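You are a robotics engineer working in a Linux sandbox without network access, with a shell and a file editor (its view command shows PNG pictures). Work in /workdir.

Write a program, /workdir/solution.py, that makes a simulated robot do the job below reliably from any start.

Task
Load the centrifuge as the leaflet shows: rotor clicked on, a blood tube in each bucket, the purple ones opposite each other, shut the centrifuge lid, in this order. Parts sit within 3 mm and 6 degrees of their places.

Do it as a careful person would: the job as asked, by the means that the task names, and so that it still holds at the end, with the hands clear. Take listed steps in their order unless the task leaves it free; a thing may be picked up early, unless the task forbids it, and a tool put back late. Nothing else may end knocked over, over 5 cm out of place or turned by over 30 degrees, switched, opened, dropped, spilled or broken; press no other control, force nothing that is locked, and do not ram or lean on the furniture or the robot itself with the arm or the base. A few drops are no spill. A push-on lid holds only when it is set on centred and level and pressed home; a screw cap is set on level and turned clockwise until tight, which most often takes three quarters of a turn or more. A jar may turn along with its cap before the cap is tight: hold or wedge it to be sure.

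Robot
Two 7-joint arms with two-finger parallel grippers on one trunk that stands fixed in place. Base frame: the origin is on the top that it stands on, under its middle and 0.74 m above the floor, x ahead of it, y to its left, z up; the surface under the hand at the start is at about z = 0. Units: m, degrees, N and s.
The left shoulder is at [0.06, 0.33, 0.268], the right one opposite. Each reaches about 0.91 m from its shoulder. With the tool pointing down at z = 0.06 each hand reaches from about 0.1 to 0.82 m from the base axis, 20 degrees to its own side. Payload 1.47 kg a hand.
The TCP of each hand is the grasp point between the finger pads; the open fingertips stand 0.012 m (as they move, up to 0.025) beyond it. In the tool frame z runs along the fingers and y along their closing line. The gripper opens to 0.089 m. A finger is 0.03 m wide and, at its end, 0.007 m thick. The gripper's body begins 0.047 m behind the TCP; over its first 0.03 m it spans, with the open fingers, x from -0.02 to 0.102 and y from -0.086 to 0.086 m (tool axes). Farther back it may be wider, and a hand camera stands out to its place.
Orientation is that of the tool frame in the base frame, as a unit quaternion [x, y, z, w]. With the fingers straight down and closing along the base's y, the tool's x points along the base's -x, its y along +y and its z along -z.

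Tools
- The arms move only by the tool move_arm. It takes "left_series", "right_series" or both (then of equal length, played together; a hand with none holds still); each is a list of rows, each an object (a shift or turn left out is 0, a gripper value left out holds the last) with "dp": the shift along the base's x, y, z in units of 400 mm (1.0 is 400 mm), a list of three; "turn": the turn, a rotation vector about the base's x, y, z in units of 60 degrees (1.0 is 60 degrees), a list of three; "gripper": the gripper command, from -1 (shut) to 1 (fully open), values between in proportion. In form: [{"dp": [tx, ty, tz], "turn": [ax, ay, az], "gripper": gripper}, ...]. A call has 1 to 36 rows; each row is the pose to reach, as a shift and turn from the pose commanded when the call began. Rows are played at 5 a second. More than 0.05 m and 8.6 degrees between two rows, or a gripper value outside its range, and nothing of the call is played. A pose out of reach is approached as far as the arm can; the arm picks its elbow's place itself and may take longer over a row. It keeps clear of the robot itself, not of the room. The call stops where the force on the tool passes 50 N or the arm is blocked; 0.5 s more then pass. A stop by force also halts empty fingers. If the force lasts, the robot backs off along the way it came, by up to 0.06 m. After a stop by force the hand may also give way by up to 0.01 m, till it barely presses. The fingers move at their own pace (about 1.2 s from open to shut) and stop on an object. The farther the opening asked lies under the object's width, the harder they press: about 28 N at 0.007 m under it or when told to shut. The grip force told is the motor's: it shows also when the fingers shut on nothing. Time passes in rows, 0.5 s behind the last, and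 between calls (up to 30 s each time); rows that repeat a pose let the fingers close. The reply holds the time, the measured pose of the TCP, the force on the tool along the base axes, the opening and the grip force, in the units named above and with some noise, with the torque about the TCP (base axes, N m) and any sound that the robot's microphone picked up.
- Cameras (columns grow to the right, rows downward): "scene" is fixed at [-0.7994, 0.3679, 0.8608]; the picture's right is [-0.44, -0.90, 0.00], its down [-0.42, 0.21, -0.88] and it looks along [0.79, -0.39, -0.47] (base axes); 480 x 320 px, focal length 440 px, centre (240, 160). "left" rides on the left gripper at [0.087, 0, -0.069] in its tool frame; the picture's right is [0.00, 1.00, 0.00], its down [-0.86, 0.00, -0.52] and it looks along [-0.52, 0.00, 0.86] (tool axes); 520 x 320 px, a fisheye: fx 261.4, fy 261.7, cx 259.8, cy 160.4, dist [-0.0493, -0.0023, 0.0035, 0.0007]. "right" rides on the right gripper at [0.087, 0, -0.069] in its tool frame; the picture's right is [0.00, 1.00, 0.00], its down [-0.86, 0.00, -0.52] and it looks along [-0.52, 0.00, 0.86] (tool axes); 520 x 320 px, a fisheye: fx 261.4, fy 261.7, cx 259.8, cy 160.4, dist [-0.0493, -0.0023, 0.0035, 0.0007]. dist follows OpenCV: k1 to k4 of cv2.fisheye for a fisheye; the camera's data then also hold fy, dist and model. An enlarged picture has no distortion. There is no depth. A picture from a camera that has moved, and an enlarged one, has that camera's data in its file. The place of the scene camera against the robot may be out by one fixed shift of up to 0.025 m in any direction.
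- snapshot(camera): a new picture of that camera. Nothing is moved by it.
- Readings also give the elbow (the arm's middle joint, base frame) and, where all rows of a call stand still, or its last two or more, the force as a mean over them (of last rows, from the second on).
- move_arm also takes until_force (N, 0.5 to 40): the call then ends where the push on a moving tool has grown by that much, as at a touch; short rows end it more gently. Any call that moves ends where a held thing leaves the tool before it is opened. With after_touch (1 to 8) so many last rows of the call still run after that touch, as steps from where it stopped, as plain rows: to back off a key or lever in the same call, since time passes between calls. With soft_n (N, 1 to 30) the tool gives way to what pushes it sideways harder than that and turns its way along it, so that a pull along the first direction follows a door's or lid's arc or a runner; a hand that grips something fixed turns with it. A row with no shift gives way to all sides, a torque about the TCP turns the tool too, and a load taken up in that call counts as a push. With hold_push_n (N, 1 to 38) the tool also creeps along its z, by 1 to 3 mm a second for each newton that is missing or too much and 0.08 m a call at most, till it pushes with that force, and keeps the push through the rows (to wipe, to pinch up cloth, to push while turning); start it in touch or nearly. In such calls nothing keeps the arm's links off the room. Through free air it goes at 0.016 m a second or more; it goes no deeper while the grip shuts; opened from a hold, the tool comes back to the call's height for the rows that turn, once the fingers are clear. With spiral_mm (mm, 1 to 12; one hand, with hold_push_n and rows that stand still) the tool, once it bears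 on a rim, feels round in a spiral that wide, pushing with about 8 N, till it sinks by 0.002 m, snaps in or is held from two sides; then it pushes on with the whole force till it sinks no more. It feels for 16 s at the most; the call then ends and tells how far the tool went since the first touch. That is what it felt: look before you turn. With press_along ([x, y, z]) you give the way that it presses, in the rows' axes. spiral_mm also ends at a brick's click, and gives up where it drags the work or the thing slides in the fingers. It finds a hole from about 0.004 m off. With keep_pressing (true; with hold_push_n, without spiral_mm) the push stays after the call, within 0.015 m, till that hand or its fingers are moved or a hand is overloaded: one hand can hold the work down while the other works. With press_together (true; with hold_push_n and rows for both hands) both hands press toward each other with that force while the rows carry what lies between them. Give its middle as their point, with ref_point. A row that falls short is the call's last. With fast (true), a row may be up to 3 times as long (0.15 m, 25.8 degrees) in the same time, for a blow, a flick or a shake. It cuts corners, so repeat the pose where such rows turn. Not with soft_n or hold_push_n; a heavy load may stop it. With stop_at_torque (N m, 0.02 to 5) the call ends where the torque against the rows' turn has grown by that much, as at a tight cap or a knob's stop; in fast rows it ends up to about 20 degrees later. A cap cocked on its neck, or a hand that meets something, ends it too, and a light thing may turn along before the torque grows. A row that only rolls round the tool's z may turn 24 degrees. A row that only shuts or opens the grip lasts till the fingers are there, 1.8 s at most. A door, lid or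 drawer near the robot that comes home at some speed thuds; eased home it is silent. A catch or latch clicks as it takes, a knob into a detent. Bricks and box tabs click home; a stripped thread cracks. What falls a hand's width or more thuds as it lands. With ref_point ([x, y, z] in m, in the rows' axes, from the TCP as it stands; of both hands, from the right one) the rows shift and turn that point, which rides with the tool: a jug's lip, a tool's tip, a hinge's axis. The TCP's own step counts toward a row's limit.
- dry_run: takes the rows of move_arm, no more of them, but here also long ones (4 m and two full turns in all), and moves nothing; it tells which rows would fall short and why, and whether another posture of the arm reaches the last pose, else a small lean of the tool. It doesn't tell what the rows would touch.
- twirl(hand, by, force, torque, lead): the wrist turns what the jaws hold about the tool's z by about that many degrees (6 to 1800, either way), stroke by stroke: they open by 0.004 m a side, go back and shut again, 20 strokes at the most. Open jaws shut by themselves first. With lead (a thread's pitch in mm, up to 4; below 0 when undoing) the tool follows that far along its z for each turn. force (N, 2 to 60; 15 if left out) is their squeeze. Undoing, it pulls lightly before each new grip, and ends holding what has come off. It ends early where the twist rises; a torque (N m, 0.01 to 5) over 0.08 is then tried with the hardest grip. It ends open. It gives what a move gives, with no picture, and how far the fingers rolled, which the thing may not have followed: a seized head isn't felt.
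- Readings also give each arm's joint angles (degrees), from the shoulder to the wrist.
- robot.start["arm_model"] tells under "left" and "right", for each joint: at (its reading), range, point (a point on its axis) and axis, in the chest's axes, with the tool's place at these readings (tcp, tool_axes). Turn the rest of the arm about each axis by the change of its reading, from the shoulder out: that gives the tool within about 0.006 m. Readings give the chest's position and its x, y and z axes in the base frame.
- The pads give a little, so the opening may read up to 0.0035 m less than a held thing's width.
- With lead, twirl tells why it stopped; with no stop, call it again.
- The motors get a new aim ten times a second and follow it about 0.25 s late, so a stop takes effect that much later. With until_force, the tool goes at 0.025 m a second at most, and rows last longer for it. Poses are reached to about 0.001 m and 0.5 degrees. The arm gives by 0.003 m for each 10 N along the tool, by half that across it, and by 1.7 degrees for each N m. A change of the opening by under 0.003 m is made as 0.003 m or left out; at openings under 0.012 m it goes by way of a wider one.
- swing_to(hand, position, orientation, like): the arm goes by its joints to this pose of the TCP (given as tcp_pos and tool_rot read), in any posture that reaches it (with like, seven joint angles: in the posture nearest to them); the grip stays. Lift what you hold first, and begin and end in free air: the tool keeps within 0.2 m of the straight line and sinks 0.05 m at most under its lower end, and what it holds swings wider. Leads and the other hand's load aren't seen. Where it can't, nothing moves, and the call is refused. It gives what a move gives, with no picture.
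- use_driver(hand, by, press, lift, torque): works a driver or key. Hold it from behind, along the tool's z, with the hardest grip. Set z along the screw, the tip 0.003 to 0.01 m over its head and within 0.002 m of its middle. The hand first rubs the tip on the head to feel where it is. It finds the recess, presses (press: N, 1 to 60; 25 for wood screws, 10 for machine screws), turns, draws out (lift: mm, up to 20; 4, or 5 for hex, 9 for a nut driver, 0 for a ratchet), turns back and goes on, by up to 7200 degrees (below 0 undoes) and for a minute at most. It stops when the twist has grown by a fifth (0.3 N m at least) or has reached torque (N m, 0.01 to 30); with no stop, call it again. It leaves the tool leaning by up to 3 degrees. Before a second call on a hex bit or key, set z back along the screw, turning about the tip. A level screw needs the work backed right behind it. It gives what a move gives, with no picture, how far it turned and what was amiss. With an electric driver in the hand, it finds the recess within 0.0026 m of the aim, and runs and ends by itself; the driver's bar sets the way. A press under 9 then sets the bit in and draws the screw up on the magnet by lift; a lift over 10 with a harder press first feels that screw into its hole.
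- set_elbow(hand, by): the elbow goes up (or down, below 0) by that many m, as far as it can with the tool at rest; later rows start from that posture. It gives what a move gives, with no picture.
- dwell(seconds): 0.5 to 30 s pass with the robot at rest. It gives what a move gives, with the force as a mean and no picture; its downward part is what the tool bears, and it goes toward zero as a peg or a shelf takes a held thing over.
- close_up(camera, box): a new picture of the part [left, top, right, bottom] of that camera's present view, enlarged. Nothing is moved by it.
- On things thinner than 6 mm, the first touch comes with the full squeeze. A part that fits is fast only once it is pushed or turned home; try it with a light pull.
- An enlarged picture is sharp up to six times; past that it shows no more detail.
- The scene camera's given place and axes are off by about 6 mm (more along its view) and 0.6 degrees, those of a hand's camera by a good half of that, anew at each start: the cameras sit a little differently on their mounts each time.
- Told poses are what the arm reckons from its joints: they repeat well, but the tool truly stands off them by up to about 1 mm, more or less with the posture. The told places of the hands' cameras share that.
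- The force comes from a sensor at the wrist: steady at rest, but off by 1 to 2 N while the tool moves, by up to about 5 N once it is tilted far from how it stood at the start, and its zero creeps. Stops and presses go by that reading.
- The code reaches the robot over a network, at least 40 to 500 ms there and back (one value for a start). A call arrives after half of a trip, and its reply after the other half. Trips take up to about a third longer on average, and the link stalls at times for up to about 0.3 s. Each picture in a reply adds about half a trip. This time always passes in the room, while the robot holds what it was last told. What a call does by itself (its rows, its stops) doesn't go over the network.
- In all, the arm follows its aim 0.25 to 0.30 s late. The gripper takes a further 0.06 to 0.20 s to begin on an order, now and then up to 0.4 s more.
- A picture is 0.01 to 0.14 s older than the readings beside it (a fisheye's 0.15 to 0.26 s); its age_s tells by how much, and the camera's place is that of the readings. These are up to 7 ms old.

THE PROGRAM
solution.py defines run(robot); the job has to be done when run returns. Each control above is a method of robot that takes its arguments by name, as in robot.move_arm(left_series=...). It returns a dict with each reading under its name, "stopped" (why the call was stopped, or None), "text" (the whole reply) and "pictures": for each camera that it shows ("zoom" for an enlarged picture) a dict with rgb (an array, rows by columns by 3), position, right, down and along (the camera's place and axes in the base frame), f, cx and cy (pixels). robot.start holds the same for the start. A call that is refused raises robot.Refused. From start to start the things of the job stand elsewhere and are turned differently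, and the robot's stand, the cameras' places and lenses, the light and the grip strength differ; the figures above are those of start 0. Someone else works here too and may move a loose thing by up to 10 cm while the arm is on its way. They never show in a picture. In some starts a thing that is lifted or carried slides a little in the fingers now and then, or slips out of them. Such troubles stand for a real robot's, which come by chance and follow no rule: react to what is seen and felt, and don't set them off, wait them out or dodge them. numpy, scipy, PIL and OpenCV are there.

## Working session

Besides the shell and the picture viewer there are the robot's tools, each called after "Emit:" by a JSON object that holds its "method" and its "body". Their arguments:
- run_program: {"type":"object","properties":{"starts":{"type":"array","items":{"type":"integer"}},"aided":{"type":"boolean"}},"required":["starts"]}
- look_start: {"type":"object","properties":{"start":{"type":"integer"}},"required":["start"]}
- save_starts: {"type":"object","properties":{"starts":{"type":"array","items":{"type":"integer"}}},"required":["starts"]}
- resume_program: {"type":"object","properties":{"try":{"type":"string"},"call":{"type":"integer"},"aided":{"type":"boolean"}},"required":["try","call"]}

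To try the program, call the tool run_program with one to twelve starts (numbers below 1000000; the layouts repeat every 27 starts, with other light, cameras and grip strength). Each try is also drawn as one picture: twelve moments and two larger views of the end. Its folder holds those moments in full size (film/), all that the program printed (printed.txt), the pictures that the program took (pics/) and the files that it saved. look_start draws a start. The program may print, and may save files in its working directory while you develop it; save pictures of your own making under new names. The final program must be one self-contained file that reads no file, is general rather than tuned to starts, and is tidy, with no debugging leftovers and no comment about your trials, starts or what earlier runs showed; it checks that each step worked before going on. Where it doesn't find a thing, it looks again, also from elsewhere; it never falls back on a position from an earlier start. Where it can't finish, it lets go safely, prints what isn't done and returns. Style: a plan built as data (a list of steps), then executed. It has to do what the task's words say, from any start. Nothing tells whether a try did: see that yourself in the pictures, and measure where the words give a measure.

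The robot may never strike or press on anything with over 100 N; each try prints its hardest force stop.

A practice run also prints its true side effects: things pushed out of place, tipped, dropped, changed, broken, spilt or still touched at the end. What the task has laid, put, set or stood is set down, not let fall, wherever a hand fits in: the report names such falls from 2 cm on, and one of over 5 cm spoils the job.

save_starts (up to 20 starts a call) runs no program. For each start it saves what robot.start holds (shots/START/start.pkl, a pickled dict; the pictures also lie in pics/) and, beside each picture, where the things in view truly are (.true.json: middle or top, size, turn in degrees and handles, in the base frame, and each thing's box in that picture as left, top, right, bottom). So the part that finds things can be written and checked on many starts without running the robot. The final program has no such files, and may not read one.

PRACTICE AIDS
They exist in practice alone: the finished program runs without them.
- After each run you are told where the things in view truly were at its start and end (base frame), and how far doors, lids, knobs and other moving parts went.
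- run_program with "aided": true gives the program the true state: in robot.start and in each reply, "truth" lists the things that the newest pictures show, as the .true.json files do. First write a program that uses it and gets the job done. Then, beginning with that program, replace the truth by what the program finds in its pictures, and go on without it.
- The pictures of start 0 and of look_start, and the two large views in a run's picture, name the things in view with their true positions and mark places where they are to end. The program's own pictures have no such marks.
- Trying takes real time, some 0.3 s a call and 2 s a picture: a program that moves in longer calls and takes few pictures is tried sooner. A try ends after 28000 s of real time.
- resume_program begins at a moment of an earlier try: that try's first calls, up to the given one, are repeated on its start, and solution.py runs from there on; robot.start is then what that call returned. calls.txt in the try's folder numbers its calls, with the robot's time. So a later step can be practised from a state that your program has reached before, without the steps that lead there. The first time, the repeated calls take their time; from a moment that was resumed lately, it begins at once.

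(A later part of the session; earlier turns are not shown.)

```bash
cd /workdir/dev/src; cat 0*.py 1*.py 2*.py
```

```text
"""Load the centrifuge: rotor, six buckets, six blood tubes (purple opposite purple), lid.

Lengths are in metres. The hand cameras find everything; a small model of the arms and of
the bench picks the postures and the ways between them. The plan is at the end of the file.
"""
import heapq
from dataclasses import dataclass, replace
from functools import cached_property
from itertools import product

import cv2
import numpy as np
from scipy import ndimage
from scipy.optimize import least_squares
from scipy.spatial.distance import cdist
from scipy.spatial.transform import Rotation, Slerp

X, Y, UP = np.eye(3)

# ---------------------------------------------------------------- sizes of the parts
# The centrifuge's frame lies on the bench under the spindle: x along the hinge, y toward it.
RIM_Z, RIM_RADIUS, BOWL_FLOOR_Z = 0.120, 0.105, 0.036
HOUSING_SIDE, HOUSING_FRONT, HOUSING_BACK = 0.119, -0.143, 0.125
CONE = ((0.080, 0.020), (0.036, 0.030))          # height and radius of its top and foot
HINGE = np.array([0.0, 0.118, 0.128])
LID_OPEN, LID_RADIUS = 100.0, 0.113
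TAB_REACH, TAB_WIDTH, TAB_TOP_Z = 0.243, 0.055, 0.136
RING_PITCH, RING_OUTER, RING_INNER, RING_DEPTH = 0.048, 0.0155, 0.011, 0.036
ROTOR_RADIUS = RING_PITCH + RING_OUTER
MOUTH_RADIUS = 0.009                             # of a bucket
LOW_THINGS_Z = 0.036                             # the hands keep above an empty rack
WALL_BEHIND, WALL_BESIDE = 0.43, 0.81            # the arms stay on this side of the walls


@dataclass(frozen=True)
class Kind:
    """A sort of part. Depths count down from the middle of its top."""
    name: str
    tint: str            # the picture channel in which it stands out
    outline: tuple       # (depth, radius) pairs of each convex piece that has this tint
    length: float
    width: float         # where it is gripped
    grip_depth: float    # how far down the fingertips may reach
    rest_z: float        # height of its top where it waits
    seat_z: float        # height of its top in the centrifuge
    plunge: float        # how far it sinks from where its foot meets its seat


def tube_kind(colour):
    cap = (((0.0, 0.0072), (0.001, 0.008), (0.019, 0.008)),)
    return Kind(f"{colour} tube", colour, cap, 0.083, 0.016, 0.017, 0.089, 0.149, 0.052)


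ROTOR = Kind("rotor", "blue", (((0.0, 0.0125), (0.0015, 0.014), (0.025, 0.014)),),
             0.056, 0.028, 0.022, 0.056, 0.136, 0.020)
BUCKET = Kind("bucket", "dark", (((0.0, 0.0135), (0.018, 0.0135)),
                                 ((0.018, 0.0105), (0.060, 0.0105), (0.064, 0.008))),
              0.064, 0.027, 0.016, 0.064, 0.118, 0.046)
TUBES = RED, PURPLE = tube_kind("red"), tube_kind("purple")
STOCK = {ROTOR: 1, BUCKET: 6, RED: 4, PURPLE: 2}


@dataclass(eq=False)
class Part:
    """A part's pose: the middle of its top, and axes whose z runs from its foot to its top."""
    kind: Kind
    top: np.ndarray
    axes: np.ndarray
    score: float = 0.0       # how clearly it was seen
    doubt: float = 0.0       # how far off its place may be

    def at(self, depth):
        return self.top - depth * self.axes[:, 2]

    def carried(self, shift, turn):
        return replace(self, top=shift + turn @ self.top, axes=turn @ self.axes)

    def same_as(self, other):
        return self.kind is other.kind and apart(self.top, other.top) < 0.024

    @property
    def upright(self):
        return self.axes[2, 2] > 0.9


class Trouble(Exception):
    """A move or a step did not work out."""


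# ---------------------------------------------------------------- geometry
def unit(v):
    return v / (np.linalg.norm(v, axis=-1, keepdims=True) + 1e-12)


def about(axis, degrees):
    return Rotation.from_rotvec(np.radians(degrees) * np.asarray(axis)).as_matrix()


def heading(v):
    return float(np.degrees(np.arctan2(v[1], v[0])))


def compass(degrees):
    a = np.radians(degrees)
    return np.stack([np.cos(a), np.sin(a), np.zeros_like(a)], -1)


def wrap(angle, period=360.0):
    return (angle + period / 2) % period - period / 2


def level(point, z):
    return point * np.array([1, 1, 0]) + np.multiply.outer(z, UP)


def apart(a, b):
    return float(np.hypot(a[0] - b[0], a[1] - b[1]))


def tool_down(yaw, lean=0.0):
    """Fingers down, camera on the side given by yaw; a positive lean lifts the camera."""
    return about(UP, yaw) @ np.diag([1.0, -1.0, -1.0]) @ about(Y, lean)


def fingertip(gap):
    """How far the fingertips stand beyond the TCP at this opening."""
    return float(np.interp(gap, [0.0, 0.03, 0.055, 0.089], [0.025, 0.0235, 0.0205, 0.012]))


def prism(centre, half, corner=0.0, axes=np.eye(3), hole=-1.0):
    """An obstacle: a box with round upright corners, perhaps with a round hole through it."""
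    return np.r_[centre, half, corner, hole, np.asarray(axes).ravel()]


def rod(a, b, radius):
    a, b = np.asarray(a, float), np.asarray(b, float)
    axes = Rotation.align_vectors([unit(b - a)], [UP])[0].as_matrix()
    return prism((a + b) / 2, (radius, radius, np.linalg.norm(b - a) / 2), radius, axes)


def distance_to(prisms, points):
    """Signed distance from each point to the nearest of the prisms."""
    prisms = np.asarray(prisms, np.float32)
    axes = prisms[:, 8:].reshape(-1, 3, 3)
    flat = points.reshape(-1, 3).astype(np.float32)
    x, y, z = (flat @ axes[:, :, i].T - (prisms[:, :3] * axes[:, :, i]).sum(1) for i in range(3))
    corner = prisms[:, 6]
    dx, dy = np.abs(x) - prisms[:, 3] + corner, np.abs(y) - prisms[:, 4] + corner

    def join(a, b):
        outside = np.sqrt(np.maximum(a, 0) ** 2 + np.maximum(b, 0) ** 2)
        return outside + np.minimum(np.maximum(a, b), 0)

    side = np.maximum(join(dx, dy) - corner, prisms[:, 7] - np.sqrt(x * x + y * y))
    return join(side, np.abs(z) - prisms[:, 5]).min(1).reshape(points.shape[:-1])


# ---------------------------------------------------------------- model of the robot
CAMERA_PLACE = np.array([0.087, 0.0, -0.0695])
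CAMERA_AXES = np.array([[0.0, -0.8559, -0.5171], [1.0, 0.0, 0.0], [0.0, -0.5171, 0.8559]])
JOINT_WEIGHTS = np.array([1, 1.3, 0.7, 1, 0.5, 0.6, 0.35])
MAST = [rod((0, 0, 0), (0, 0, 0.09), 0.045), prism((-0.01, 0, 0.095), (0.085, 0.03, 0.012)),
        rod((-0.066, 0, 0.085), (-0.066, 0, 0.13), 0.036),
        rod((-0.005, 0, 0.1), (-0.19, 0, 0.75), 0.022), prism((-0.17, 0, 0.85), (0.07, 0.07, 0.11))]


def joint_distances(some, others):
    return cdist(some * JOINT_WEIGHTS, others * JOINT_WEIGHTS)


def link_balls(side):
    """Balls (link, x, y, z, radius) that cover the stretched arm, measured from its shoulder."""
    limbs = [(0, (0, 0, -0.22), (0, 0, -0.22), 0.072, 1), (0, (0, 0, -0.165), (0, 0, -0.11), 0.05, 3),
             (1, (0, 0, -0.08), (0, 0, 0), 0.052, 4),
             (2, (0, -0.088, -0.005), (0, -0.088, 0.125), 0.05, 4),
             (2, (0, -0.04, 0.125), (0, 0, 0.15), 0.05, 2),
             (3, (0, 0, 0.2), (0.0525, 0, 0.293), 0.048, 3),
             (3, (0.0525, -0.035, 0.293), (0.0525, 0.04, 0.293), 0.046, 2),
             (4, (0.0525, 0.082, 0.293), (-0.025, 0.082, 0.395), 0.048, 4),
             (4, (-0.025, 0.03, 0.4), (-0.025, 0, 0.47), 0.047, 3),
             (5, (-0.025, 0.031, 0.515), (-0.025, 0.062, 0.555), 0.038, 2),
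             (5, (-0.025, 0.062, 0.595), (-0.025, 0.062, 0.6355), 0.04, 2),
             (6, (-0.025, 0, 0.6355), (-0.101, 0, 0.6355), 0.046, 3),
             (6, (-0.101, 0, 0.675), (-0.101, 0, 0.715), 0.042, 2)]
    balls = np.array([(link, *p, r) for link, a, b, r, n in limbs for p in np.linspace(a, b, n)])
    return balls * [1, 1, 1 if side == "left" else -1, 1, 1]


def hand_balls(gap, load):
    """Balls (x, y, z, radius, precision) that cover the hand and its load, in the tool's frame.

    What is placed precisely may pass closer: on a straight move its clearance counts that much more.
    """
    tip = fingertip(gap)
    joint, knuckle = np.array([gap / 2 + 0.008, tip - 0.043]), np.array([0.047, -0.031]) + gap * np.array([0.36, -0.37])
    balls = [(0.058, 0, -0.105, 0.018, 2), (-0.037, 0, -0.1, 0.027, 2)]
    for s in (-1, 1):
        balls += [(0.093, s * 0.007, -0.08, 0.019, 2.5)]
        balls += [(x, s * (gap / 2 + 0.003), tip - 0.005, 0.005, 4) for x in (-0.011, 0, 0.011)]
        balls += [(x, s * (gap / 2 + 0.005), tip - 0.02, 0.008, 4) for x in (-0.008, 0.008)]
        balls += [(0, s * y, z, r, 3) for (y, z), r in zip(np.linspace(joint, knuckle, 3), (0.013, 0.011, 0.01))]
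        balls += [(0, s * 0.012, -0.066, 0.024, 2), (0, s * 0.034, -0.064, 0.024, 2),
                  (0, s * 0.022, -0.103, 0.033, 2), (0, s * 0.01, -0.138, 0.04, 1.5),
                  (0, s * 0.046, -0.16, 0.014, 1.5)]
    if load is not None:
        radius = load.kind.width / 2
        depths = np.linspace(radius, load.kind.length - radius, 3)
        balls += [(*load.at(d), radius + 0.002, 4) for d in depths]
        if load.kind is ROTOR:
            rings = ring_centres(load) - 0.006 * load.axes[:, 2]
            balls += [(*c, RING_OUTER + 0.002, 4) for c in rings]
    return np.array(balls)


def ring_centres(rotor):
    return rotor.at(RING_DEPTH) + RING_PITCH * compass(60.0 * np.arange(6)) @ rotor.axes.T


class Linkage:
    """Forward and inverse kinematics of one arm, for many postures at once (radians)."""

    def __init__(self, start, side):
        model = start["arm_model"][side]
        chest, chest_axes = np.array(start["chest position"]), np.array(start["chest axes"])
        points = np.array(model["point"] + [model["tcp"]]) @ chest_axes + chest
        axes = np.vstack([unit(np.array(model["axis"])), model["tool_axes"]]) @ chest_axes
        for i, angle in enumerate(model["at"]):
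            back = about(axes[i], -angle)
            points[i + 1:] = (points[i + 1:] - points[i]) @ back.T + points[i]
            axes[i + 1:] = axes[i + 1:] @ back.T
        self.points, self.axes = points, axes[:7]
        self.tool_axes = Rotation.from_matrix(axes[7:].T).as_matrix()
        self.shoulder = points[0]
        self.limits = np.radians(np.array(model["range"]) + np.outer([6, 4, 6, 3, 6, 6, 8], [1, -1]))
        self.balls = link_balls(side)

    def frames(self, q):
        """Turn and shift of the foot and of each link against the stretched arm."""
        turns, shifts = [np.tile(np.eye(3), (len(q), 1, 1))], [np.zeros((len(q), 3))]
        for i in range(7):
            pivot = turns[-1] @ self.points[i] + shifts[-1]
            turns.append(turns[-1] @ Rotation.from_rotvec(q[:, i, None] * self.axes[i]).as_matrix())
            shifts.append(pivot - turns[-1] @ self.points[i])
        return np.stack(turns, 1), np.stack(shifts, 1)

    def tool(self, q):
        turns, shifts = self.frames(q)
        return turns[:, 7] @ self.points[7] + shifts[:, 7], turns[:, 7] @ self.tool_axes

    def upright(self, bearing, radius, z):
        """Elbow-up postures with the fingers straight down, or the nearest to them."""
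        upper, fore = np.hypot(0.0525, 0.293), np.hypot(0.0775, 0.3425)
        out, high = radius - 0.076, z + 0.247 - self.shoulder[2]
        bend = np.arccos(np.clip((out ** 2 + high ** 2 - upper ** 2 - fore ** 2)
                                 / (2 * upper * fore), -0.92, 0.97))
        pitch = np.arctan2(out, high) - np.arctan2(fore * np.sin(bend), upper + fore * np.cos(bend))
        q = np.zeros((len(bend), 7))
        q[:, 0] = bearing * self.axes[0, 2]
        q[:, 1] = pitch - np.arctan2(0.0525, 0.293)
        q[:, 3] = bend + np.arctan2(0.0525, 0.293) + np.arctan2(0.0775, 0.3425)
        q[:, 5] = np.pi - q[:, 1] - q[:, 3]
        return q

    def solve(self, places, turns, swivel=0.0, seed=None):
        """Postures for these tool poses with the third joint at swivel, and which ones hold."""
        if seed is None:
            wrist = places - 0.247 * turns[:, :, 2] - self.shoulder
            q = self.upright(np.arctan2(wrist[:, 1], wrist[:, 0]), np.hypot(wrist[:, 0], wrist[:, 1]),
                             wrist[:, 2] + self.shoulder[2] - 0.247)
            rest = self.tool(q)[1].transpose(0, 2, 1) @ turns
            roll = np.arctan2(rest[:, 1, 0] - rest[:, 0, 1], rest[:, 0, 0] + rest[:, 1, 1])
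            q[:, 6], q[:, 2] = roll * self.axes[6, 2], swivel
            backhand = np.abs(q[:, 2]) > np.pi / 2
            q[backhand, :2] = q[backhand, :2] * [1, -1] + [np.pi, 0]
        else:
            q = np.array(np.broadcast_to(seed, (len(places), 7)))
        free, busy = [0, 1, 3, 4, 5, 6], np.arange(len(q))
        for _ in range(30):
            turn, shift = self.frames(q[busy])
            tcp = turn[:, 7] @ self.points[7] + shift[:, 7]
            twist = turns[busy] @ (turn[:, 7] @ self.tool_axes).transpose(0, 2, 1)
            miss = np.c_[places[busy] - tcp, 0.3 * Rotation.from_matrix(twist).as_rotvec()]
            axes = np.einsum("nijk,ik->nij", turn[:, :7], self.axes)
            pivots = np.einsum("nijk,ik->nij", turn[:, :7], self.points[:7]) + shift[:, :7]
            slope = np.concatenate([np.cross(axes, tcp[:, None] - pivots), 0.3 * axes], 2)[:, free]
            normal = slope @ slope.transpose(0, 2, 1) + 1e-4 * np.eye(6)
            step = np.linalg.solve(normal, slope @ miss[..., None])[..., 0]
            q[np.ix_(busy, free)] += step / np.maximum(1, np.abs(step).max(1, keepdims=True) / 0.4)
            busy = busy[np.abs(miss).max(1) > 3e-4]
            if not len(busy):
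                break
        if seed is None:
            q[:, [0, 6]] = wrap(q[:, [0, 6]], 2 * np.pi)
        holds = self.within_limits(q) & (q[:, 3] > np.radians(38))
        holds[busy] = False
        return q, holds

    def within_limits(self, q):
        return ((q > self.limits[:, 0]) & (q < self.limits[:, 1])).all(1)

    def body(self, q, gap, load=None):
        """Centres (posture, ball, xyz), radii, precisions and link numbers of the covering balls."""
        hand = hand_balls(gap, load)
        links = np.r_[self.balls[:, 0], np.full(len(hand), 7)].astype(int)
        stretched = np.vstack([self.balls[:, 1:4] + self.shoulder,
                               hand[:, :3] @ self.tool_axes.T + self.points[7]])
        turns, shifts = self.frames(q)
        centres = np.einsum("nbij,bj->nbi", turns[:, links], stretched) + shifts[:, links]
        precisions = np.r_[np.ones(len(self.balls)), hand[:, 4]]
        return centres, np.r_[self.balls[:, 4], hand[:, 3]], precisions, links


@dataclass
class Space:
    """The free room for one arm, given obstacles, the other arm's balls and the hand's state."""
    linkage: Linkage
    prisms: np.ndarray
    other: np.ndarray
    gap: float
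    load: Part = None
    precise: bool = False

    def room(self, centres, radii, precisions):
        """How far each ball is from the obstacles and from the other arm."""
        room = (distance_to(self.prisms, centres) - radii) * (precisions if self.precise else 1)
        to_other = (cdist(centres.reshape(-1, 3), self.other[:, :3]) - self.other[:, 3]).min(1)
        return np.minimum(room, to_other.reshape(room.shape) - radii - 0.004)

    def hand_room(self, places, turns):
        """The room that the hand alone has at each of these tool poses."""
        balls = hand_balls(self.gap, self.load)
        return self.room(places[:, None] + balls[:, :3] @ turns.transpose(0, 2, 1), *balls[:, 3:].T).min(1)

    def clearances(self, q):
        """For each posture: the room that the links have, and the room that the hand has."""
        centres, radii, precisions, links = self.linkage.body(np.atleast_2d(q), self.gap, self.load)
        room = self.room(centres, radii, precisions)
        arm = room[:, (links >= 2) & (links < 7)].min(1)
        for far, near in ((links >= 5, links <= 2), (links == 7, (links >= 3) & (links <= 5))):
            a, b = centres[:, far], centres[:, near]
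            squares = (a * a).sum(2)[:, :, None] + (b * b).sum(2)[:, None] - 2 * a @ b.transpose(0, 2, 1)
            gaps = np.sqrt(np.maximum(squares, 0)) - radii[far, None] - radii[near]
            arm = np.minimum(arm, gaps.min((1, 2)) - 0.008)
        return np.c_[arm, room[:, links == 7].min(1)]

    def clearance(self, q):
        return self.clearances(q).min(1)

    def passable(self, a, b, margin, barred):
        """Whether the joints can go straight from a to b. The margin may be less toward tight ends."""
        count = int(np.abs((b - a) * [0.7, 0.7, 0.3, 0.5, 0.2, 0.3, 0.12]).sum() / 0.015) + 3
        q = np.linspace(a, b, count)
        if (joint_distances(q, barred) < 0.1).any():
            return False
        growth, ends = np.outer(np.arange(count), [0.0003, 0.002]), self.clearances(q[[0, -1]]) - 0.004
        need = np.minimum(np.minimum(ends[0] + growth, ends[1] + growth[::-1]), margin)
        return all((self.clearances(q[some]) >= need[some]).all() for some in (slice(1, None, 6), slice(None)))

    def stations(self, start, goal):
        """Postures to go by: back from both ends, and with the fingers down at several heights."""
        linkage, ends = self.linkage, np.array([start, goal])
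        places, turns = linkage.tool(ends)
        found = []
        for rise, way_out in product((0.05, 0.12, 0.22), (UP, -turns[:, :, 2])):
            q, holds = linkage.solve(places + rise * way_out, turns, seed=ends)
            found += [np.r_[p[:6], roll] for p in q[holds] for roll in ends[:, 6]]
        bearings = np.linspace(start[0], goal[0], 3) * linkage.axes[0, 2]
        radii = [0.17, 0.26, 0.38, *np.hypot(*(places - linkage.shoulder)[:, :2].T)]
        grid = np.array(list(product(bearings, radii, (0.24, 0.33, 0.43, 0.54), ends[:, 6])))
        q = linkage.upright(*grid.T[:3])
        q[:, 6] = grid[:, 3]
        q = np.vstack([np.reshape(found, (-1, 7)), q])
        return q[linkage.within_limits(q)]

    def by_stations(self, start, goal, margin, barred):
        """The postures of the shortest free way over the stations, or None."""
        stations = self.stations(start, goal)
        nodes = np.vstack([start, goal, stations[self.clearance(stations) > margin + 0.004]])
        cost = joint_distances(nodes, nodes) + 0.3
        queue = sorted((cost[0, j] + (j != 1) * cost[j, 1], cost[0, j], 0, j) for j in range(1, len(nodes)))
        ways, checks = {0: []}, 0
        while queue and checks < 400 and 1 not in ways:
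            _, so_far, i, j = heapq.heappop(queue)
            checks += j not in ways
            if j not in ways and self.passable(nodes[i], nodes[j], margin, barred):
                ways[j] = ways[i] + [nodes[j]]
                for k in set(range(len(nodes))) - set(ways):
                    total = so_far + cost[j, k]
                    heapq.heappush(queue, (total + 1.5 * (k != 1) * cost[k, 1], total, j, k))
        return ways.get(1)

    def by_wandering(self, start, goal, margin, barred):
        """The postures of a crooked way, found by growing a tree of short steps from each end, or None."""
        linkage, chance = self.linkage, np.random.default_rng(0)
        trees, parents = [start[None], goal[None]], [[0], [0]]
        at_ends = self.clearances(np.array([start, goal])) - 0.003

        def branch(side, node):
            return (branch(side, parents[side][node]) if node else []) + [trees[side][node]]

        for side in np.arange(400) % 2:
            nodes, others = trees[side], trees[1 - side]
            targets = np.vstack([chance.choice(nodes, 30), chance.choice(others, 10)])
            targets += chance.normal(0, 0.4, targets.shape) / JOINT_WEIGHTS
            roots = joint_distances(targets, nodes).argmin(1)
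            steps = 0.15 * unit((targets - nodes[roots]) * JOINT_WEIGHTS) / JOINT_WEIGHTS
            tips = nodes[roots] + steps
            free = linkage.within_limits(tips) & (linkage.tool(tips)[1][:, 2, 2] < -0.4)
            free &= (joint_distances(tips, barred) > 0.1).all(1)
            for q in (tips, tips - steps / 3, tips - steps / 1.5):
                need = np.minimum(at_ends[side] + joint_distances(q, nodes[:1]) * [0.015, 0.06], margin + 0.004)
                free &= (self.clearances(q) > need).all(1)
            trees[side] = np.vstack([nodes, tips[free]])
            parents[side] += list(roots[free])
            if free.any():
                gaps = joint_distances(tips[free], others)
                new, old = np.unravel_index(gaps.argmin(), gaps.shape)
                if self.passable(tips[free][new], others[old], margin, barred):
                    way = branch(side, len(nodes) + new) + branch(1 - side, old)[::-1]
                    return self.straightened(way[::-1] if side else way, margin, barred)
        return None

    def straightened(self, way, margin, barred):
        """The postures of a way after its first, without those that can be passed by."""
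        if len(way) == 1:
            return []
        reach = next((k for k in range(len(way) - 1, 1, -1) if self.passable(way[0], way[k], margin, barred)), 1)
        return [way[reach]] + self.straightened(way[reach:], margin, barred)

    def route(self, start, goal, barred):
        """A free way to goal that keeps off the barred postures, as roomy as can be found, or None."""
        tries = ((self.by_stations, 0.035), (self.by_stations, 0.025),
                 (self.by_wandering, 0.025), (self.by_wandering, 0.012))
        return next(filter(None, (find(start, goal, margin, barred) for find, margin in tries)), None)

cat: '0*.py': No such file or directory
```

```bash
cd /workdir/dev/src; cat 3*.py 4*.py
```

```text
# ---------------------------------------------------------------- pictures
class View:
    """A picture of a hand's camera, with that camera's corrections for mount and colour."""

    def __init__(self, picture, fix=np.zeros(6), white=np.ones(3)):
        self.picture, self.white, self.channels = picture, white, {}
        told_axes = np.column_stack([picture[k] for k in ("right", "down", "along")])
        self.place = picture["position"] + told_axes @ fix[:3]
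        self.axes = told_axes @ Rotation.from_rotvec(fix[3:]).as_matrix()
        self.tool_turn = Rotation.from_matrix(told_axes @ CAMERA_AXES.T).as_matrix()
        self.tool_place = picture["position"] - self.tool_turn @ CAMERA_PLACE
        self.focal = np.array([picture["f"], picture.get("fy", picture["f"])])
        self.centre = np.array([picture["cx"], picture["cy"]])
        self.bend = picture["dist"] if picture.get("model") == "fisheye" else None
        self.size = np.array(picture["rgb"].shape[1::-1])

    def stretch(self, angle):
        return 1 + sum(k * angle ** (2 * i + 2) for i, k in enumerate(self.bend))

    def project(self, points):
        local = (points - self.place) @ self.axes
        if self.bend is None:
            return self.centre + self.focal * local[..., :2] / np.maximum(local[..., 2:], 1e-4)
        off = np.linalg.norm(local[..., :2], axis=-1, keepdims=True) + 1e-12
        angle = np.minimum(np.arctan2(off, local[..., 2:]), 1.6)
        return self.centre + self.focal * local[..., :2] / off * angle * self.stretch(angle)

    def on_level(self, pixels, z):
        """Where the pixels' rays meet the height z; far away for rays that do not sink."""
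        flat = (pixels - self.centre) / self.focal
        if self.bend is not None:
            angle = bent = np.linalg.norm(flat, axis=-1, keepdims=True) + 1e-12
            for _ in range(6):
                angle = bent / self.stretch(angle)
            flat = flat / bent * np.tan(np.minimum(angle, 1.5))
        rays = np.concatenate([flat, np.ones_like(flat[..., :1])], -1) @ self.axes.T
        return self.place + rays * (z - self.place[2]) / np.minimum(rays[..., 2:], -1e-3)

    def shows(self, pixels):
        inside = ((pixels > 2) & (pixels < self.size - 2)).all(-1)
        if self.bend is not None:
            inside &= np.linalg.norm((pixels - self.centre) / self.focal, axis=-1) < 0.95
        return inside

    def pixel_size(self, point):
        """The length that one pixel covers at this point."""
        local = (point - self.place) @ self.axes
        return (local[2] if self.bend is None else np.linalg.norm(local)) / self.focal[0]

    @cached_property
    def colours(self):
        return cv2.GaussianBlur(self.picture["rgb"].astype(np.float32), (0, 0), 0.7) / self.white

    def channel(self, tint):
        """An image that is high where the picture has this tint."""
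        if tint not in self.channels:
            r, g, b = np.moveaxis(self.colours, -1, 0)
            make = {"light": lambda: np.log(r + g + b + 30), "dark": lambda: -np.log(r + g + b + 30),
                    "red": lambda: np.clip((r - g - np.maximum(0.6 * (g - b), b - g)) / (0.4 * r + 8), 0, 1),
                    "purple": lambda: np.clip((np.minimum(r, b) - g) / (0.2 * np.minimum(r, b) + 5), 0, 1),
                    "blue": lambda: np.clip((b - np.maximum(1.25 * r, g)) / (0.35 * b + 8), 0, 1)}
            self.channels[tint] = make[tint]().astype(np.float32)
        return self.channels[tint]

    def sample(self, tint, pixels):
        where = [pixels[..., 1] - 0.5, pixels[..., 0] - 0.5]
        return ndimage.map_coordinates(self.channel(tint), where, order=1, mode="nearest")

    def value(self, tint, points):
        return self.sample(tint, self.project(points))

    def find_edges(self, tint, points, normals, reach, either_way=False):
        """Where the tint falls off most along each normal: pixels, and which ones are real edges."""
        pixels = self.project(points)
        steps = np.arange(-reach - 1, reach + 1.01, 0.5)
        values = self.sample(tint, pixels[:, None] + steps[:, None] * normals[:, None])
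        if tint in ("dark", "light"):
            sign = 1 if tint == "light" else -1
            linear = np.exp(sign * values)
            values = sign * linear / linear.mean(1, keepdims=True)
        fall = values[:, :-4] - values[:, 4:]
        fall = np.abs(fall) if either_way else fall
        best, rows = fall.argmax(1), np.arange(len(pixels))
        inner = np.clip(best, 1, fall.shape[1] - 2)
        before, peak, after = (fall[rows, inner + k] for k in (-1, 0, 1))
        between = np.clip(0.5 * (before - after) / np.minimum(before - 2 * peak + after, -1e-6), -1, 1)
        found = pixels + (steps[inner + 2] + 0.5 * between)[:, None] * normals
        return found, (best == inner) & (peak > 0.05) & self.shows(pixels)


def circle_marks(view, centre, radius, axes=np.eye(3), count=48):
    """Points on a circle, and its outward normals in the picture."""
    out = compass(np.arange(count) * 360.0 / count) @ axes.T
    points = centre + radius * out
    pixels = view.project(points)
    along = np.roll(pixels, -1, 0) - np.roll(pixels, 1, 0)
    normals = unit(along[:, ::-1] * [1, -1])
    outward = ((view.project(points + 1e-4 * out) - pixels) * normals).sum(1)
    return points, normals * np.sign(outward)[:, None]


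def outline_marks(view, part):
    """Points on the outline of a part as this view sees it, and the outward normals there."""
    ring = compass(np.arange(0, 360, 7.5)) @ part.axes.T
    pieces = []
    for piece in part.kind.outline:
        points = np.vstack([part.at(depth) + radius * ring for depth, radius in piece])
        pixels = view.project(points)
        order = cv2.convexHull(pixels.astype(np.float32), returnPoints=False)[:, 0]
        points, pixels = points[order], pixels[order]
        sides = np.roll(pixels, -1, 0) - pixels
        normals = unit(sides[:, ::-1] * [1, -1])
        normals *= np.sign(((pixels - pixels.mean(0)) * normals).sum(1))[:, None]
        pieces.append((points, pixels, normals, np.linalg.norm(sides, axis=1)))
    spacing = max(1.5, 0.001 / view.pixel_size(part.top))
    marks, outward = [], []
    for piece in pieces:
        points, _, normals, lengths = piece
        ends = np.cumsum(lengths)
        run = np.arange(0, ends[-1], spacing)
        side = np.searchsorted(ends, run, "right")
        share = ((ends[side] - run) / lengths[side])[:, None]
        spots = share * points[side] + (1 - share) * np.roll(points, -1, 0)[side]
        free = np.ones(len(spots), bool)
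        for _, corners, walls, _ in (other for other in pieces if other is not piece):
            beyond = view.project(spots) @ walls.T - (corners * walls).sum(1)
            free &= beyond.max(1) > spacing
        marks.append(spots[free])
        outward.append(normals[side][free])
    return np.vstack(marks), np.vstack(outward)


def ring_marks(view, rotor):
    """The far half of each ring's outer edge, and the near half of the edge of its hole."""
    marks, outward = [], []
    for centre in ring_centres(rotor):
        for radius, sink, far in ((RING_OUTER, 0.0, True), (RING_INNER, 0.002, False)):
            middle = centre - sink * rotor.axes[:, 2]
            points, normals = circle_marks(view, middle, radius, rotor.axes, 24)
            facing = unit(points - middle) @ unit(middle - view.place)
            keep = facing > -0.08 if far else facing < 0.08
            marks.append(points[keep])
            outward.append(normals[keep])
    return np.vstack(marks), np.vstack(outward)


def mouth_marks(view, bucket):
    return circle_marks(view, bucket.top, MOUTH_RADIUS, bucket.axes)


def behind_fingers(view, gap, points):
    """Which points the fingers hide or border on in this view."""
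    hidden = np.zeros(len(points), bool)
    for side in (-1, 1):
        corners = np.array([(x, side * (gap / 2 + y), z) for x in (-0.016, 0.016)
                            for y in (-0.0012, 0.012) for z in (-0.035, fingertip(gap) + 0.001)])
        hull = cv2.convexHull(view.project(view.tool_place + corners @ view.tool_turn.T).astype(np.float32))
        hidden |= [cv2.pointPolygonTest(hull, tuple(map(float, p)), False) > 0 for p in view.project(points)]
    return hidden


def fit_part(view, part, freedoms, gap, edges=(), reaches=(0.004, 0.002, 0.0012, 0.0008)):
    """Move a part until its edges lie on the picture's. Gives the part and the share that fits.

    Each freedom is (shift, turn, spread): a way the part may move, about its top, and how far.
    The edges are pairs of a function that marks them and a tint; all outer ones if none are given.
    """
    edges = edges or [(outline_marks, part.kind.tint)] + [(ring_marks, "light")] * (part.kind is ROTOR)
    shifts = np.array([f[0] * f[2] for f in freedoms])
    turns = np.array([f[1] * f[2] for f in freedoms])
    scale = view.pixel_size(part.top)

    def moved(amounts):
        turn = Rotation.from_rotvec(np.radians(amounts @ turns)).as_matrix()
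        return replace(part, top=part.top + amounts @ shifts, axes=turn @ part.axes)

    amounts, share = np.zeros(len(freedoms)), 0.0
    for reach in reaches:
        now, batches, wanted = moved(amounts), [], 0
        for marks, tint in edges:
            points, normals = marks(view, now)
            pixels, real = view.find_edges(tint, points, normals, max(2.0, reach / scale), tint == "light")
            seen = ~behind_fingers(view, gap, points)
            wanted += seen.sum()
            batches.append([a[real & seen] for a in ((points - now.top) @ now.axes, normals, pixels)])
        local, normals, pixels = (np.vstack(b) for b in zip(*batches))
        if len(local) < 12:
            return part, 0.0
        noise = max(0.0002, 0.3 * scale, reach / 6)

        def misses(trial):
            there = moved(trial)
            off = ((view.project(there.top + local @ there.axes.T) - pixels) * normals).sum(1)
            return np.r_[off * scale / noise, 2 * trial]

        result = least_squares(misses, amounts, loss="cauchy", max_nfev=15)
        amounts = result.x
        share = (np.abs(result.fun[:len(local)]) * noise < max(0.0005, scale)).sum() / wanted
    return moved(amounts), float(share)


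def fit_from_around(view, part, freedoms, gap, offsets):
    """The best of the outline's fits that begin with the part shifted by each of the offsets."""
    edges = [(outline_marks, part.kind.tint)]
    return max((fit_part(view, replace(part, top=part.top + offset), freedoms, gap, edges) for offset in offsets),
               key=lambda fit: fit[1])


def turn_rotor(view, rotor):
    """The rotor turned about its axis to where its rings show best."""
    def sharpness(trial):
        points, normals = ring_marks(view, trial)
        pixels, step = view.project(points), normals * max(1.5, 0.001 / view.pixel_size(rotor.top))
        jump = np.abs(view.sample("light", pixels + step) - view.sample("light", pixels - step))
        return np.minimum(jump, 0.3)[view.shows(pixels)].sum()

    return max((replace(rotor, axes=rotor.axes @ about(UP, a)) for a in np.arange(-30, 30, 1.5)),
               key=sharpness)


def standing_scores(view, kind, tops):
    """How much a part of this kind standing with its top at each place stands out."""
    radius, depth = kind.width / 2, kind.outline[-1][-1][0]
    away = unit((tops - view.place) * [1, 1, 0])
    across = np.cross(UP, away)
    inner = [tops - share * depth * UP for share in (0.0, 0.25, 0.5, 0.8)]
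    inner += [tops + 0.6 * radius * d for d in (away, across, -across)]
    clear = radius + np.maximum(0.004, 2.5 * np.linalg.norm(tops - view.place, axis=1) / view.focal[0])[:, None]
    outer = [tops + clear * (np.cos(a) * away + np.sin(a) * across) for a in np.radians([-90, -45, 0, 45, 90])]
    low = tops - 0.7 * depth * UP
    outer += [low + (clear + 0.002) * across, low - (clear + 0.002) * across]
    if kind in (BUCKET, ROTOR):
        outer.append(tops - depth * UP - (clear + 0.004) * away)
    pixels = view.project(np.stack(inner + outer, 1))
    values = view.sample(kind.tint, pixels)
    inside, outside = np.sort(values[:, :len(inner)], 1), np.sort(values[:, len(inner):], 1)
    contrast = 0.5 * (inside[:, 0] + inside.mean(1) - outside[:, -2] - outside.mean(1))
    contrast = np.where(inside[:, 1] - outside[:, -2] > 0.4 * contrast, contrast, 0)
    return np.where(view.shows(pixels).all(1), contrast, 0)


def spot_standing(view, kind):
    """The parts of this kind that seem to stand on the bench or in the rack, best first."""
    image = view.channel(kind.tint)
    floor = np.median(image) + 0.25 if kind is BUCKET else 0.2
    pixels = np.argwhere(image > floor)[:, ::-1] + 0.5
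    tops = view.on_level(pixels[view.shows(pixels)], kind.rest_z)
    tops = tops[np.linalg.norm(tops - view.place, axis=1) < 0.8]
    tops = tops[np.unique(np.round(tops[:, :2] / 0.0015), axis=0, return_index=True)[1]]
    scores = standing_scores(view, kind, tops)
    found = []
    while len(found) < 20 and len(scores) and scores.max() > 0.3:
        best = scores.argmax()
        doubt = 0.006 + 0.02 * float(np.linalg.norm(tops[best] - view.place))
        found.append(Part(kind, tops[best], np.eye(3), float(scores[best]), doubt))
        scores[np.linalg.norm(tops - tops[best], axis=1) < 1.1 * kind.width] = 0
    return found


def spot_bowl(view):
    """The likeliest place of the bowl in a picture (white around a dark hollow), and its score."""
    cell, pad = 0.004, 32
    xs, ys = (view.place[i] + np.arange(-0.8, 0.8, cell) for i in (0, 1))
    grid = np.stack([*np.meshgrid(xs, ys, indexing="ij"), np.full((len(xs), len(ys)), RIM_Z)], -1)
    pixels = view.project(grid)
    light = np.where(view.shows(pixels), view.sample("light", pixels), np.nan)

    def shifted(offset):
        i, j = np.round(offset[:2] / cell).astype(int) + pad
        return light[i:i + len(xs) - 2 * pad, j:j + len(ys) - 2 * pad]

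    rim = np.mean([np.nan_to_num(np.clip(shifted(0.114 * d) - shifted(0.097 * d), -0.4, 0.4))
                   for d in compass(np.arange(0, 360, 10.0))], 0)
    middles = grid[pad:-pad, pad:-pad]
    white = np.mean([np.nan_to_num(shifted(0.115 * d)) for d in compass(np.arange(0, 360, 45.0))], 0)
    cone = np.clip(white - view.value("light", middles - 0.055 * UP), 0, 1)
    scores = rim / 0.4 * (0.5 + 0.5 * cone)
    best = np.unravel_index(scores.argmax(), scores.shape)
    return level(middles[best], 0.0), float(scores[best])


def housing_marks():
    """Points on the straight edges of the housing's top and their outward directions."""
    run = np.linspace(-0.08, 0.08, 17)
    marks = [((s * HOUSING_SIDE, t - 0.01, RIM_Z), (s, 0, 0)) for s in (-1, 1) for t in run]
    marks += [((t, HOUSING_FRONT, RIM_Z), (0, -1, 0)) for t in run]
    return np.array([m[0] for m in marks]), np.array([m[1] for m in marks], float)


def spot_heading(views, spindle):
    """The turn of the centrifuge: white at its front and corners, dark at the hinge, a blue tab."""
    points, outward = housing_marks()
    hinge = np.array([(x, HINGE[1], HINGE[2]) for x in (-0.03, 0, 0.03)])
    tab = HINGE + about(X, -LID_OPEN) @ [0, -TAB_REACH, 0]

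    def score(degrees):
        turn, total = about(UP, degrees), 0.0
        for view in views:
            inside, outside = (spindle + (points + d * outward) @ turn.T for d in (-0.007, 0.007))
            drop = np.clip(view.value("light", inside) - view.value("light", outside), -0.3, 0.3)
            total += (drop * view.shows(view.project(inside))).mean()
            at_hinge, at_front = (view.value("light", spindle + (hinge * [1, s, 1]) @ turn.T) for s in (1, -1))
            total += 0.3 * np.clip(at_front - at_hinge, -0.6, 0.6).mean()
            total += 0.2 * min(0.5, view.value("blue", (spindle + turn @ tab)[None])[0])
        return total

    return max(np.arange(-180.0, 180.0, 2.0), key=score)


def housing_white(views, spindle):
    """The colour that a camera gives the white top of the housing, at unit brightness."""
    rim = spindle + RIM_Z * UP + 0.113 * compass(np.arange(0, 360, 5.0))
    colours = []
    for view in views:
        pixels = view.project(rim)
        u, v = pixels[view.shows(pixels)].astype(int).T
        colours.append(view.colours[v, u])
    colours = np.vstack(colours)
    white = np.median(colours[colours.sum(1) >= np.median(colours.sum(1))], 0)
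    return white / white.mean()


def spot_lid(view, bench):
    """The lid's angle by where its blue tab shows, or None."""
    side = bench.turn[:, 0]

    def score(angle):
        def blue(reaches, asides):
            points = np.array([bench.tab(angle, r) + a * side for r in reaches for a in asides])
            return (view.value("blue", points) * view.shows(view.project(points))).mean()
        return blue((0.234, 0.243, 0.252), (-0.02, 0, 0.02)) - 0.5 * blue((0.22, 0.266), (-0.015, 0.015))

    best = max(np.arange(-3.0, LID_OPEN + 5, 0.5), key=score)
    return float(best) if score(best) > 0.15 else None


def fit_centrifuge(pictures, spindle, degrees):
    """Fit a camera's mount and the centrifuge's place to pictures of the empty bowl.

    Gives the mount's correction, the spindle, the centrifuge's turn and the share that fits.
    """
    sides, outward = housing_marks()
    spreads = np.r_[np.full(3, 0.004), np.full(3, np.radians(0.5)), 0.05, 0.05, 20.0]
    origin = np.r_[np.zeros(6), spindle[:2], degrees]
    painted = [View(p) for p in pictures]
    amounts, share = np.zeros(9), 0.0

    def state(trial):
        values = origin + trial * spreads
        return [View(p, values[:6]) for p in pictures], level(values[6:8], 0.0), about(UP, values[8])

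    for reach in (0.014, 0.008, 0.004, 0.002, 0.0012, 0.0012):
        views, centre, turn = state(amounts)
        batches, wanted = [], 0
        for view, source in zip(views, painted):
            view.channels = source.channels
            groups = [circle_marks(view, centre + RIM_Z * UP, RIM_RADIUS, count=96)]
            for (z, radius), sign in zip(CONE, (1, -1)):
                points, normals = circle_marks(view, centre + z * UP, radius, count=64)
                keep = sign * unit((points - centre) * [1, 1, 0]) @ unit((centre - view.place) * [1, 1, 0]) > 0.45
                groups.append((points[keep], normals[keep]))
            points = centre + sides @ turn.T
            normals = unit(view.project(points + 1e-3 * outward @ turn.T) - view.project(points))
            keep = ((points - view.place) * (outward @ turn.T)).sum(1) > 0.01
            groups.append((points[keep], -normals[keep]))
            points, normals = (np.vstack(g) for g in zip(*groups))
            scale = view.pixel_size(centre + RIM_Z * UP)
            pixels, real = view.find_edges("dark", points, normals, max(2.0, reach / scale))
            wanted += view.shows(view.project(points)).sum()
            batches.append((((points - centre) @ turn)[real], normals[real], pixels[real], scale))
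        noise = max(0.00025, reach / 6)

        def misses(trial):
            views, centre, turn = state(trial)
            offs = [((view.project(centre + local @ turn.T) - pixels) * normals).sum(1) * scale / noise
                    for view, (local, normals, pixels, scale) in zip(views, batches)]
            return np.concatenate(offs + [2 * trial])

        result = least_squares(misses, amounts, loss="cauchy", max_nfev=15)
        amounts = result.x
        share = (np.abs(result.fun[:-9]) * noise < 0.0007).sum() / max(wanted, 1)
    values = origin + amounts * spreads
    return values[:6], level(values[6:8], 0.0), float(values[8]), float(share)


# ---------------------------------------------------------------- one hand
class Hand:
    """One arm with its gripper and camera: what it was last told, and what it last read."""

    def __init__(self, robot, side):
        self.robot, self.side = robot, side
        self.linkage = Linkage(robot.start, side)
        self.lens = robot.start["pictures"][side]
        self.fix, self.white = np.zeros(6), np.ones(3)
        self.spindle = None      # where this hand's own camera finds the spindle
        self.load = None         # the part that it holds, in the tool's frame
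        self.barred = np.zeros((0, 7))       # postures that the robot has refused
        self.read(robot.start)
        self.aim = self.place, self.turn

    def read(self, reply):
        self.place = np.array(reply[f"{self.side}_tcp_pos"])
        self.turn = Rotation.from_quat(reply[f"{self.side}_tool_rot"]).as_matrix()
        self.posture = np.radians(reply[f"{self.side}_joint angles"])
        self.force = np.array(reply[f"{self.side}_ft_force"])
        self.gap = reply[f"{self.side}_finger_gap"]
        self.stopped = reply.get("stopped")
        self.clicked = any(f"heard: {sound}" in reply.get("text", "") for sound in ("snap", "click"))

    @property
    def held(self):
        return self.load.carried(self.place, self.turn)

    def balls(self, postures=None, first_link=0):
        """Balls (x, y, z, radius) that cover this arm, as it stands or in each of the postures."""
        q = np.atleast_2d(self.posture if postures is None else postures)
        centres, radii, _, links = self.linkage.body(q, self.gap, self.load)
        keep = links >= first_link
        return np.c_[centres[:, keep].reshape(-1, 3), np.tile(radii[keep], len(q))]

    def distance(self, postures, others):
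        """How near this arm comes to the other balls in each of the postures."""
        balls = self.balls(postures, 2)
        gaps = (cdist(balls[:, :3], others[:, :3]) - others[:, 3]).min(1) - balls[:, 3] - 0.004
        return gaps.reshape(len(np.atleast_2d(postures)), -1).min(1)

    def bar(self, posture):
        self.barred = np.vstack([self.barred, posture])

    def swing(self, posture):
        """Go to a posture by the joints. False if the robot refuses."""
        places, turns = self.linkage.tool(posture[None])
        try:
            self.read(self.robot.swing_to(
                hand=self.side, position=places[0].tolist(), like=np.degrees(posture).tolist(),
                orientation=Rotation.from_matrix(turns[0]).as_quat().tolist()))
        except self.robot.Refused:
            self.bar(posture)
            return False
        self.aim = (self.place, self.turn) if self.stopped else (places[0], turns[0])
        return True

    def series(self, poses):
        place, turn = self.aim
        rows = [{"dp": ((p - place) / 0.4).tolist(),
                 "turn": (Rotation.from_matrix(r @ turn.T).as_rotvec(degrees=True) / 60).tolist()}
                for p, r in poses]
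        return {f"{self.side}_series": rows}

    def reaches(self, places):
        """Whether the robot would take the tool through these places."""
        return "fall short" not in self.robot.dry_run(**self.series((p, self.aim[1]) for p in places))["text"]

    def follow(self, poses, **options):
        """Take the tool through these poses, a row each."""
        self.read(self.robot.move_arm(**self.series(poses), **options))
        self.aim = (self.place, self.turn) if self.stopped else poses[-1]

    def slide(self, *corners, turn=None, step=0.025, **options):
        """Take the tool straight from corner to corner, turning it on the first leg. False if stopped."""
        place, start = self.aim
        turn = start if turn is None else turn
        total = np.linalg.norm(np.diff([place, *corners], axis=0), axis=1).sum()
        poses, step = [], max(step, total / 30)
        for corner in corners:
            twist = Rotation.from_matrix(turn @ start.T).as_rotvec()
            count = int(max(np.linalg.norm(corner - place) / step, np.linalg.norm(twist) / 0.1)) + 1
            poses += [(place + s * (corner - place), Rotation.from_rotvec(s * twist).as_matrix() @ start)
                      for s in np.arange(1, count + 1) / count]
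            place, start = corner, turn
        self.follow(poses, **options)
        return not self.stopped

    def open(self, gap):
        command = float(np.clip(2 * gap / 0.089 - 1, -1, 1))
        self.read(self.robot.move_arm(**{f"{self.side}_series": [{"gripper": command}]}))

    def view_from(self, place, turn):
        """The geometry of a wide picture taken with the tool at this pose."""
        right, down, along = (turn @ CAMERA_AXES).T
        picture = dict(self.lens, position=place + turn @ CAMERA_PLACE, right=right, down=down, along=along)
        return View(picture, self.fix)

    def look(self):
        return View(self.robot.snapshot(camera=self.side)["pictures"][self.side], self.fix, self.white)

    def zoom(self, point, half):
        """An enlarged picture of all that lies within half of the point."""
        wide = self.view_from(self.place, self.turn)
        reach = min(half / wide.pixel_size(point), wide.size[1] / 2)
        middle = np.clip(wide.project(point), reach, wide.size - reach)
        box = np.round(np.r_[middle - reach, middle + reach]).astype(int).tolist()
        return View(self.robot.close_up(camera=self.side, box=box)["pictures"]["zoom"], self.fix, self.white)
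```

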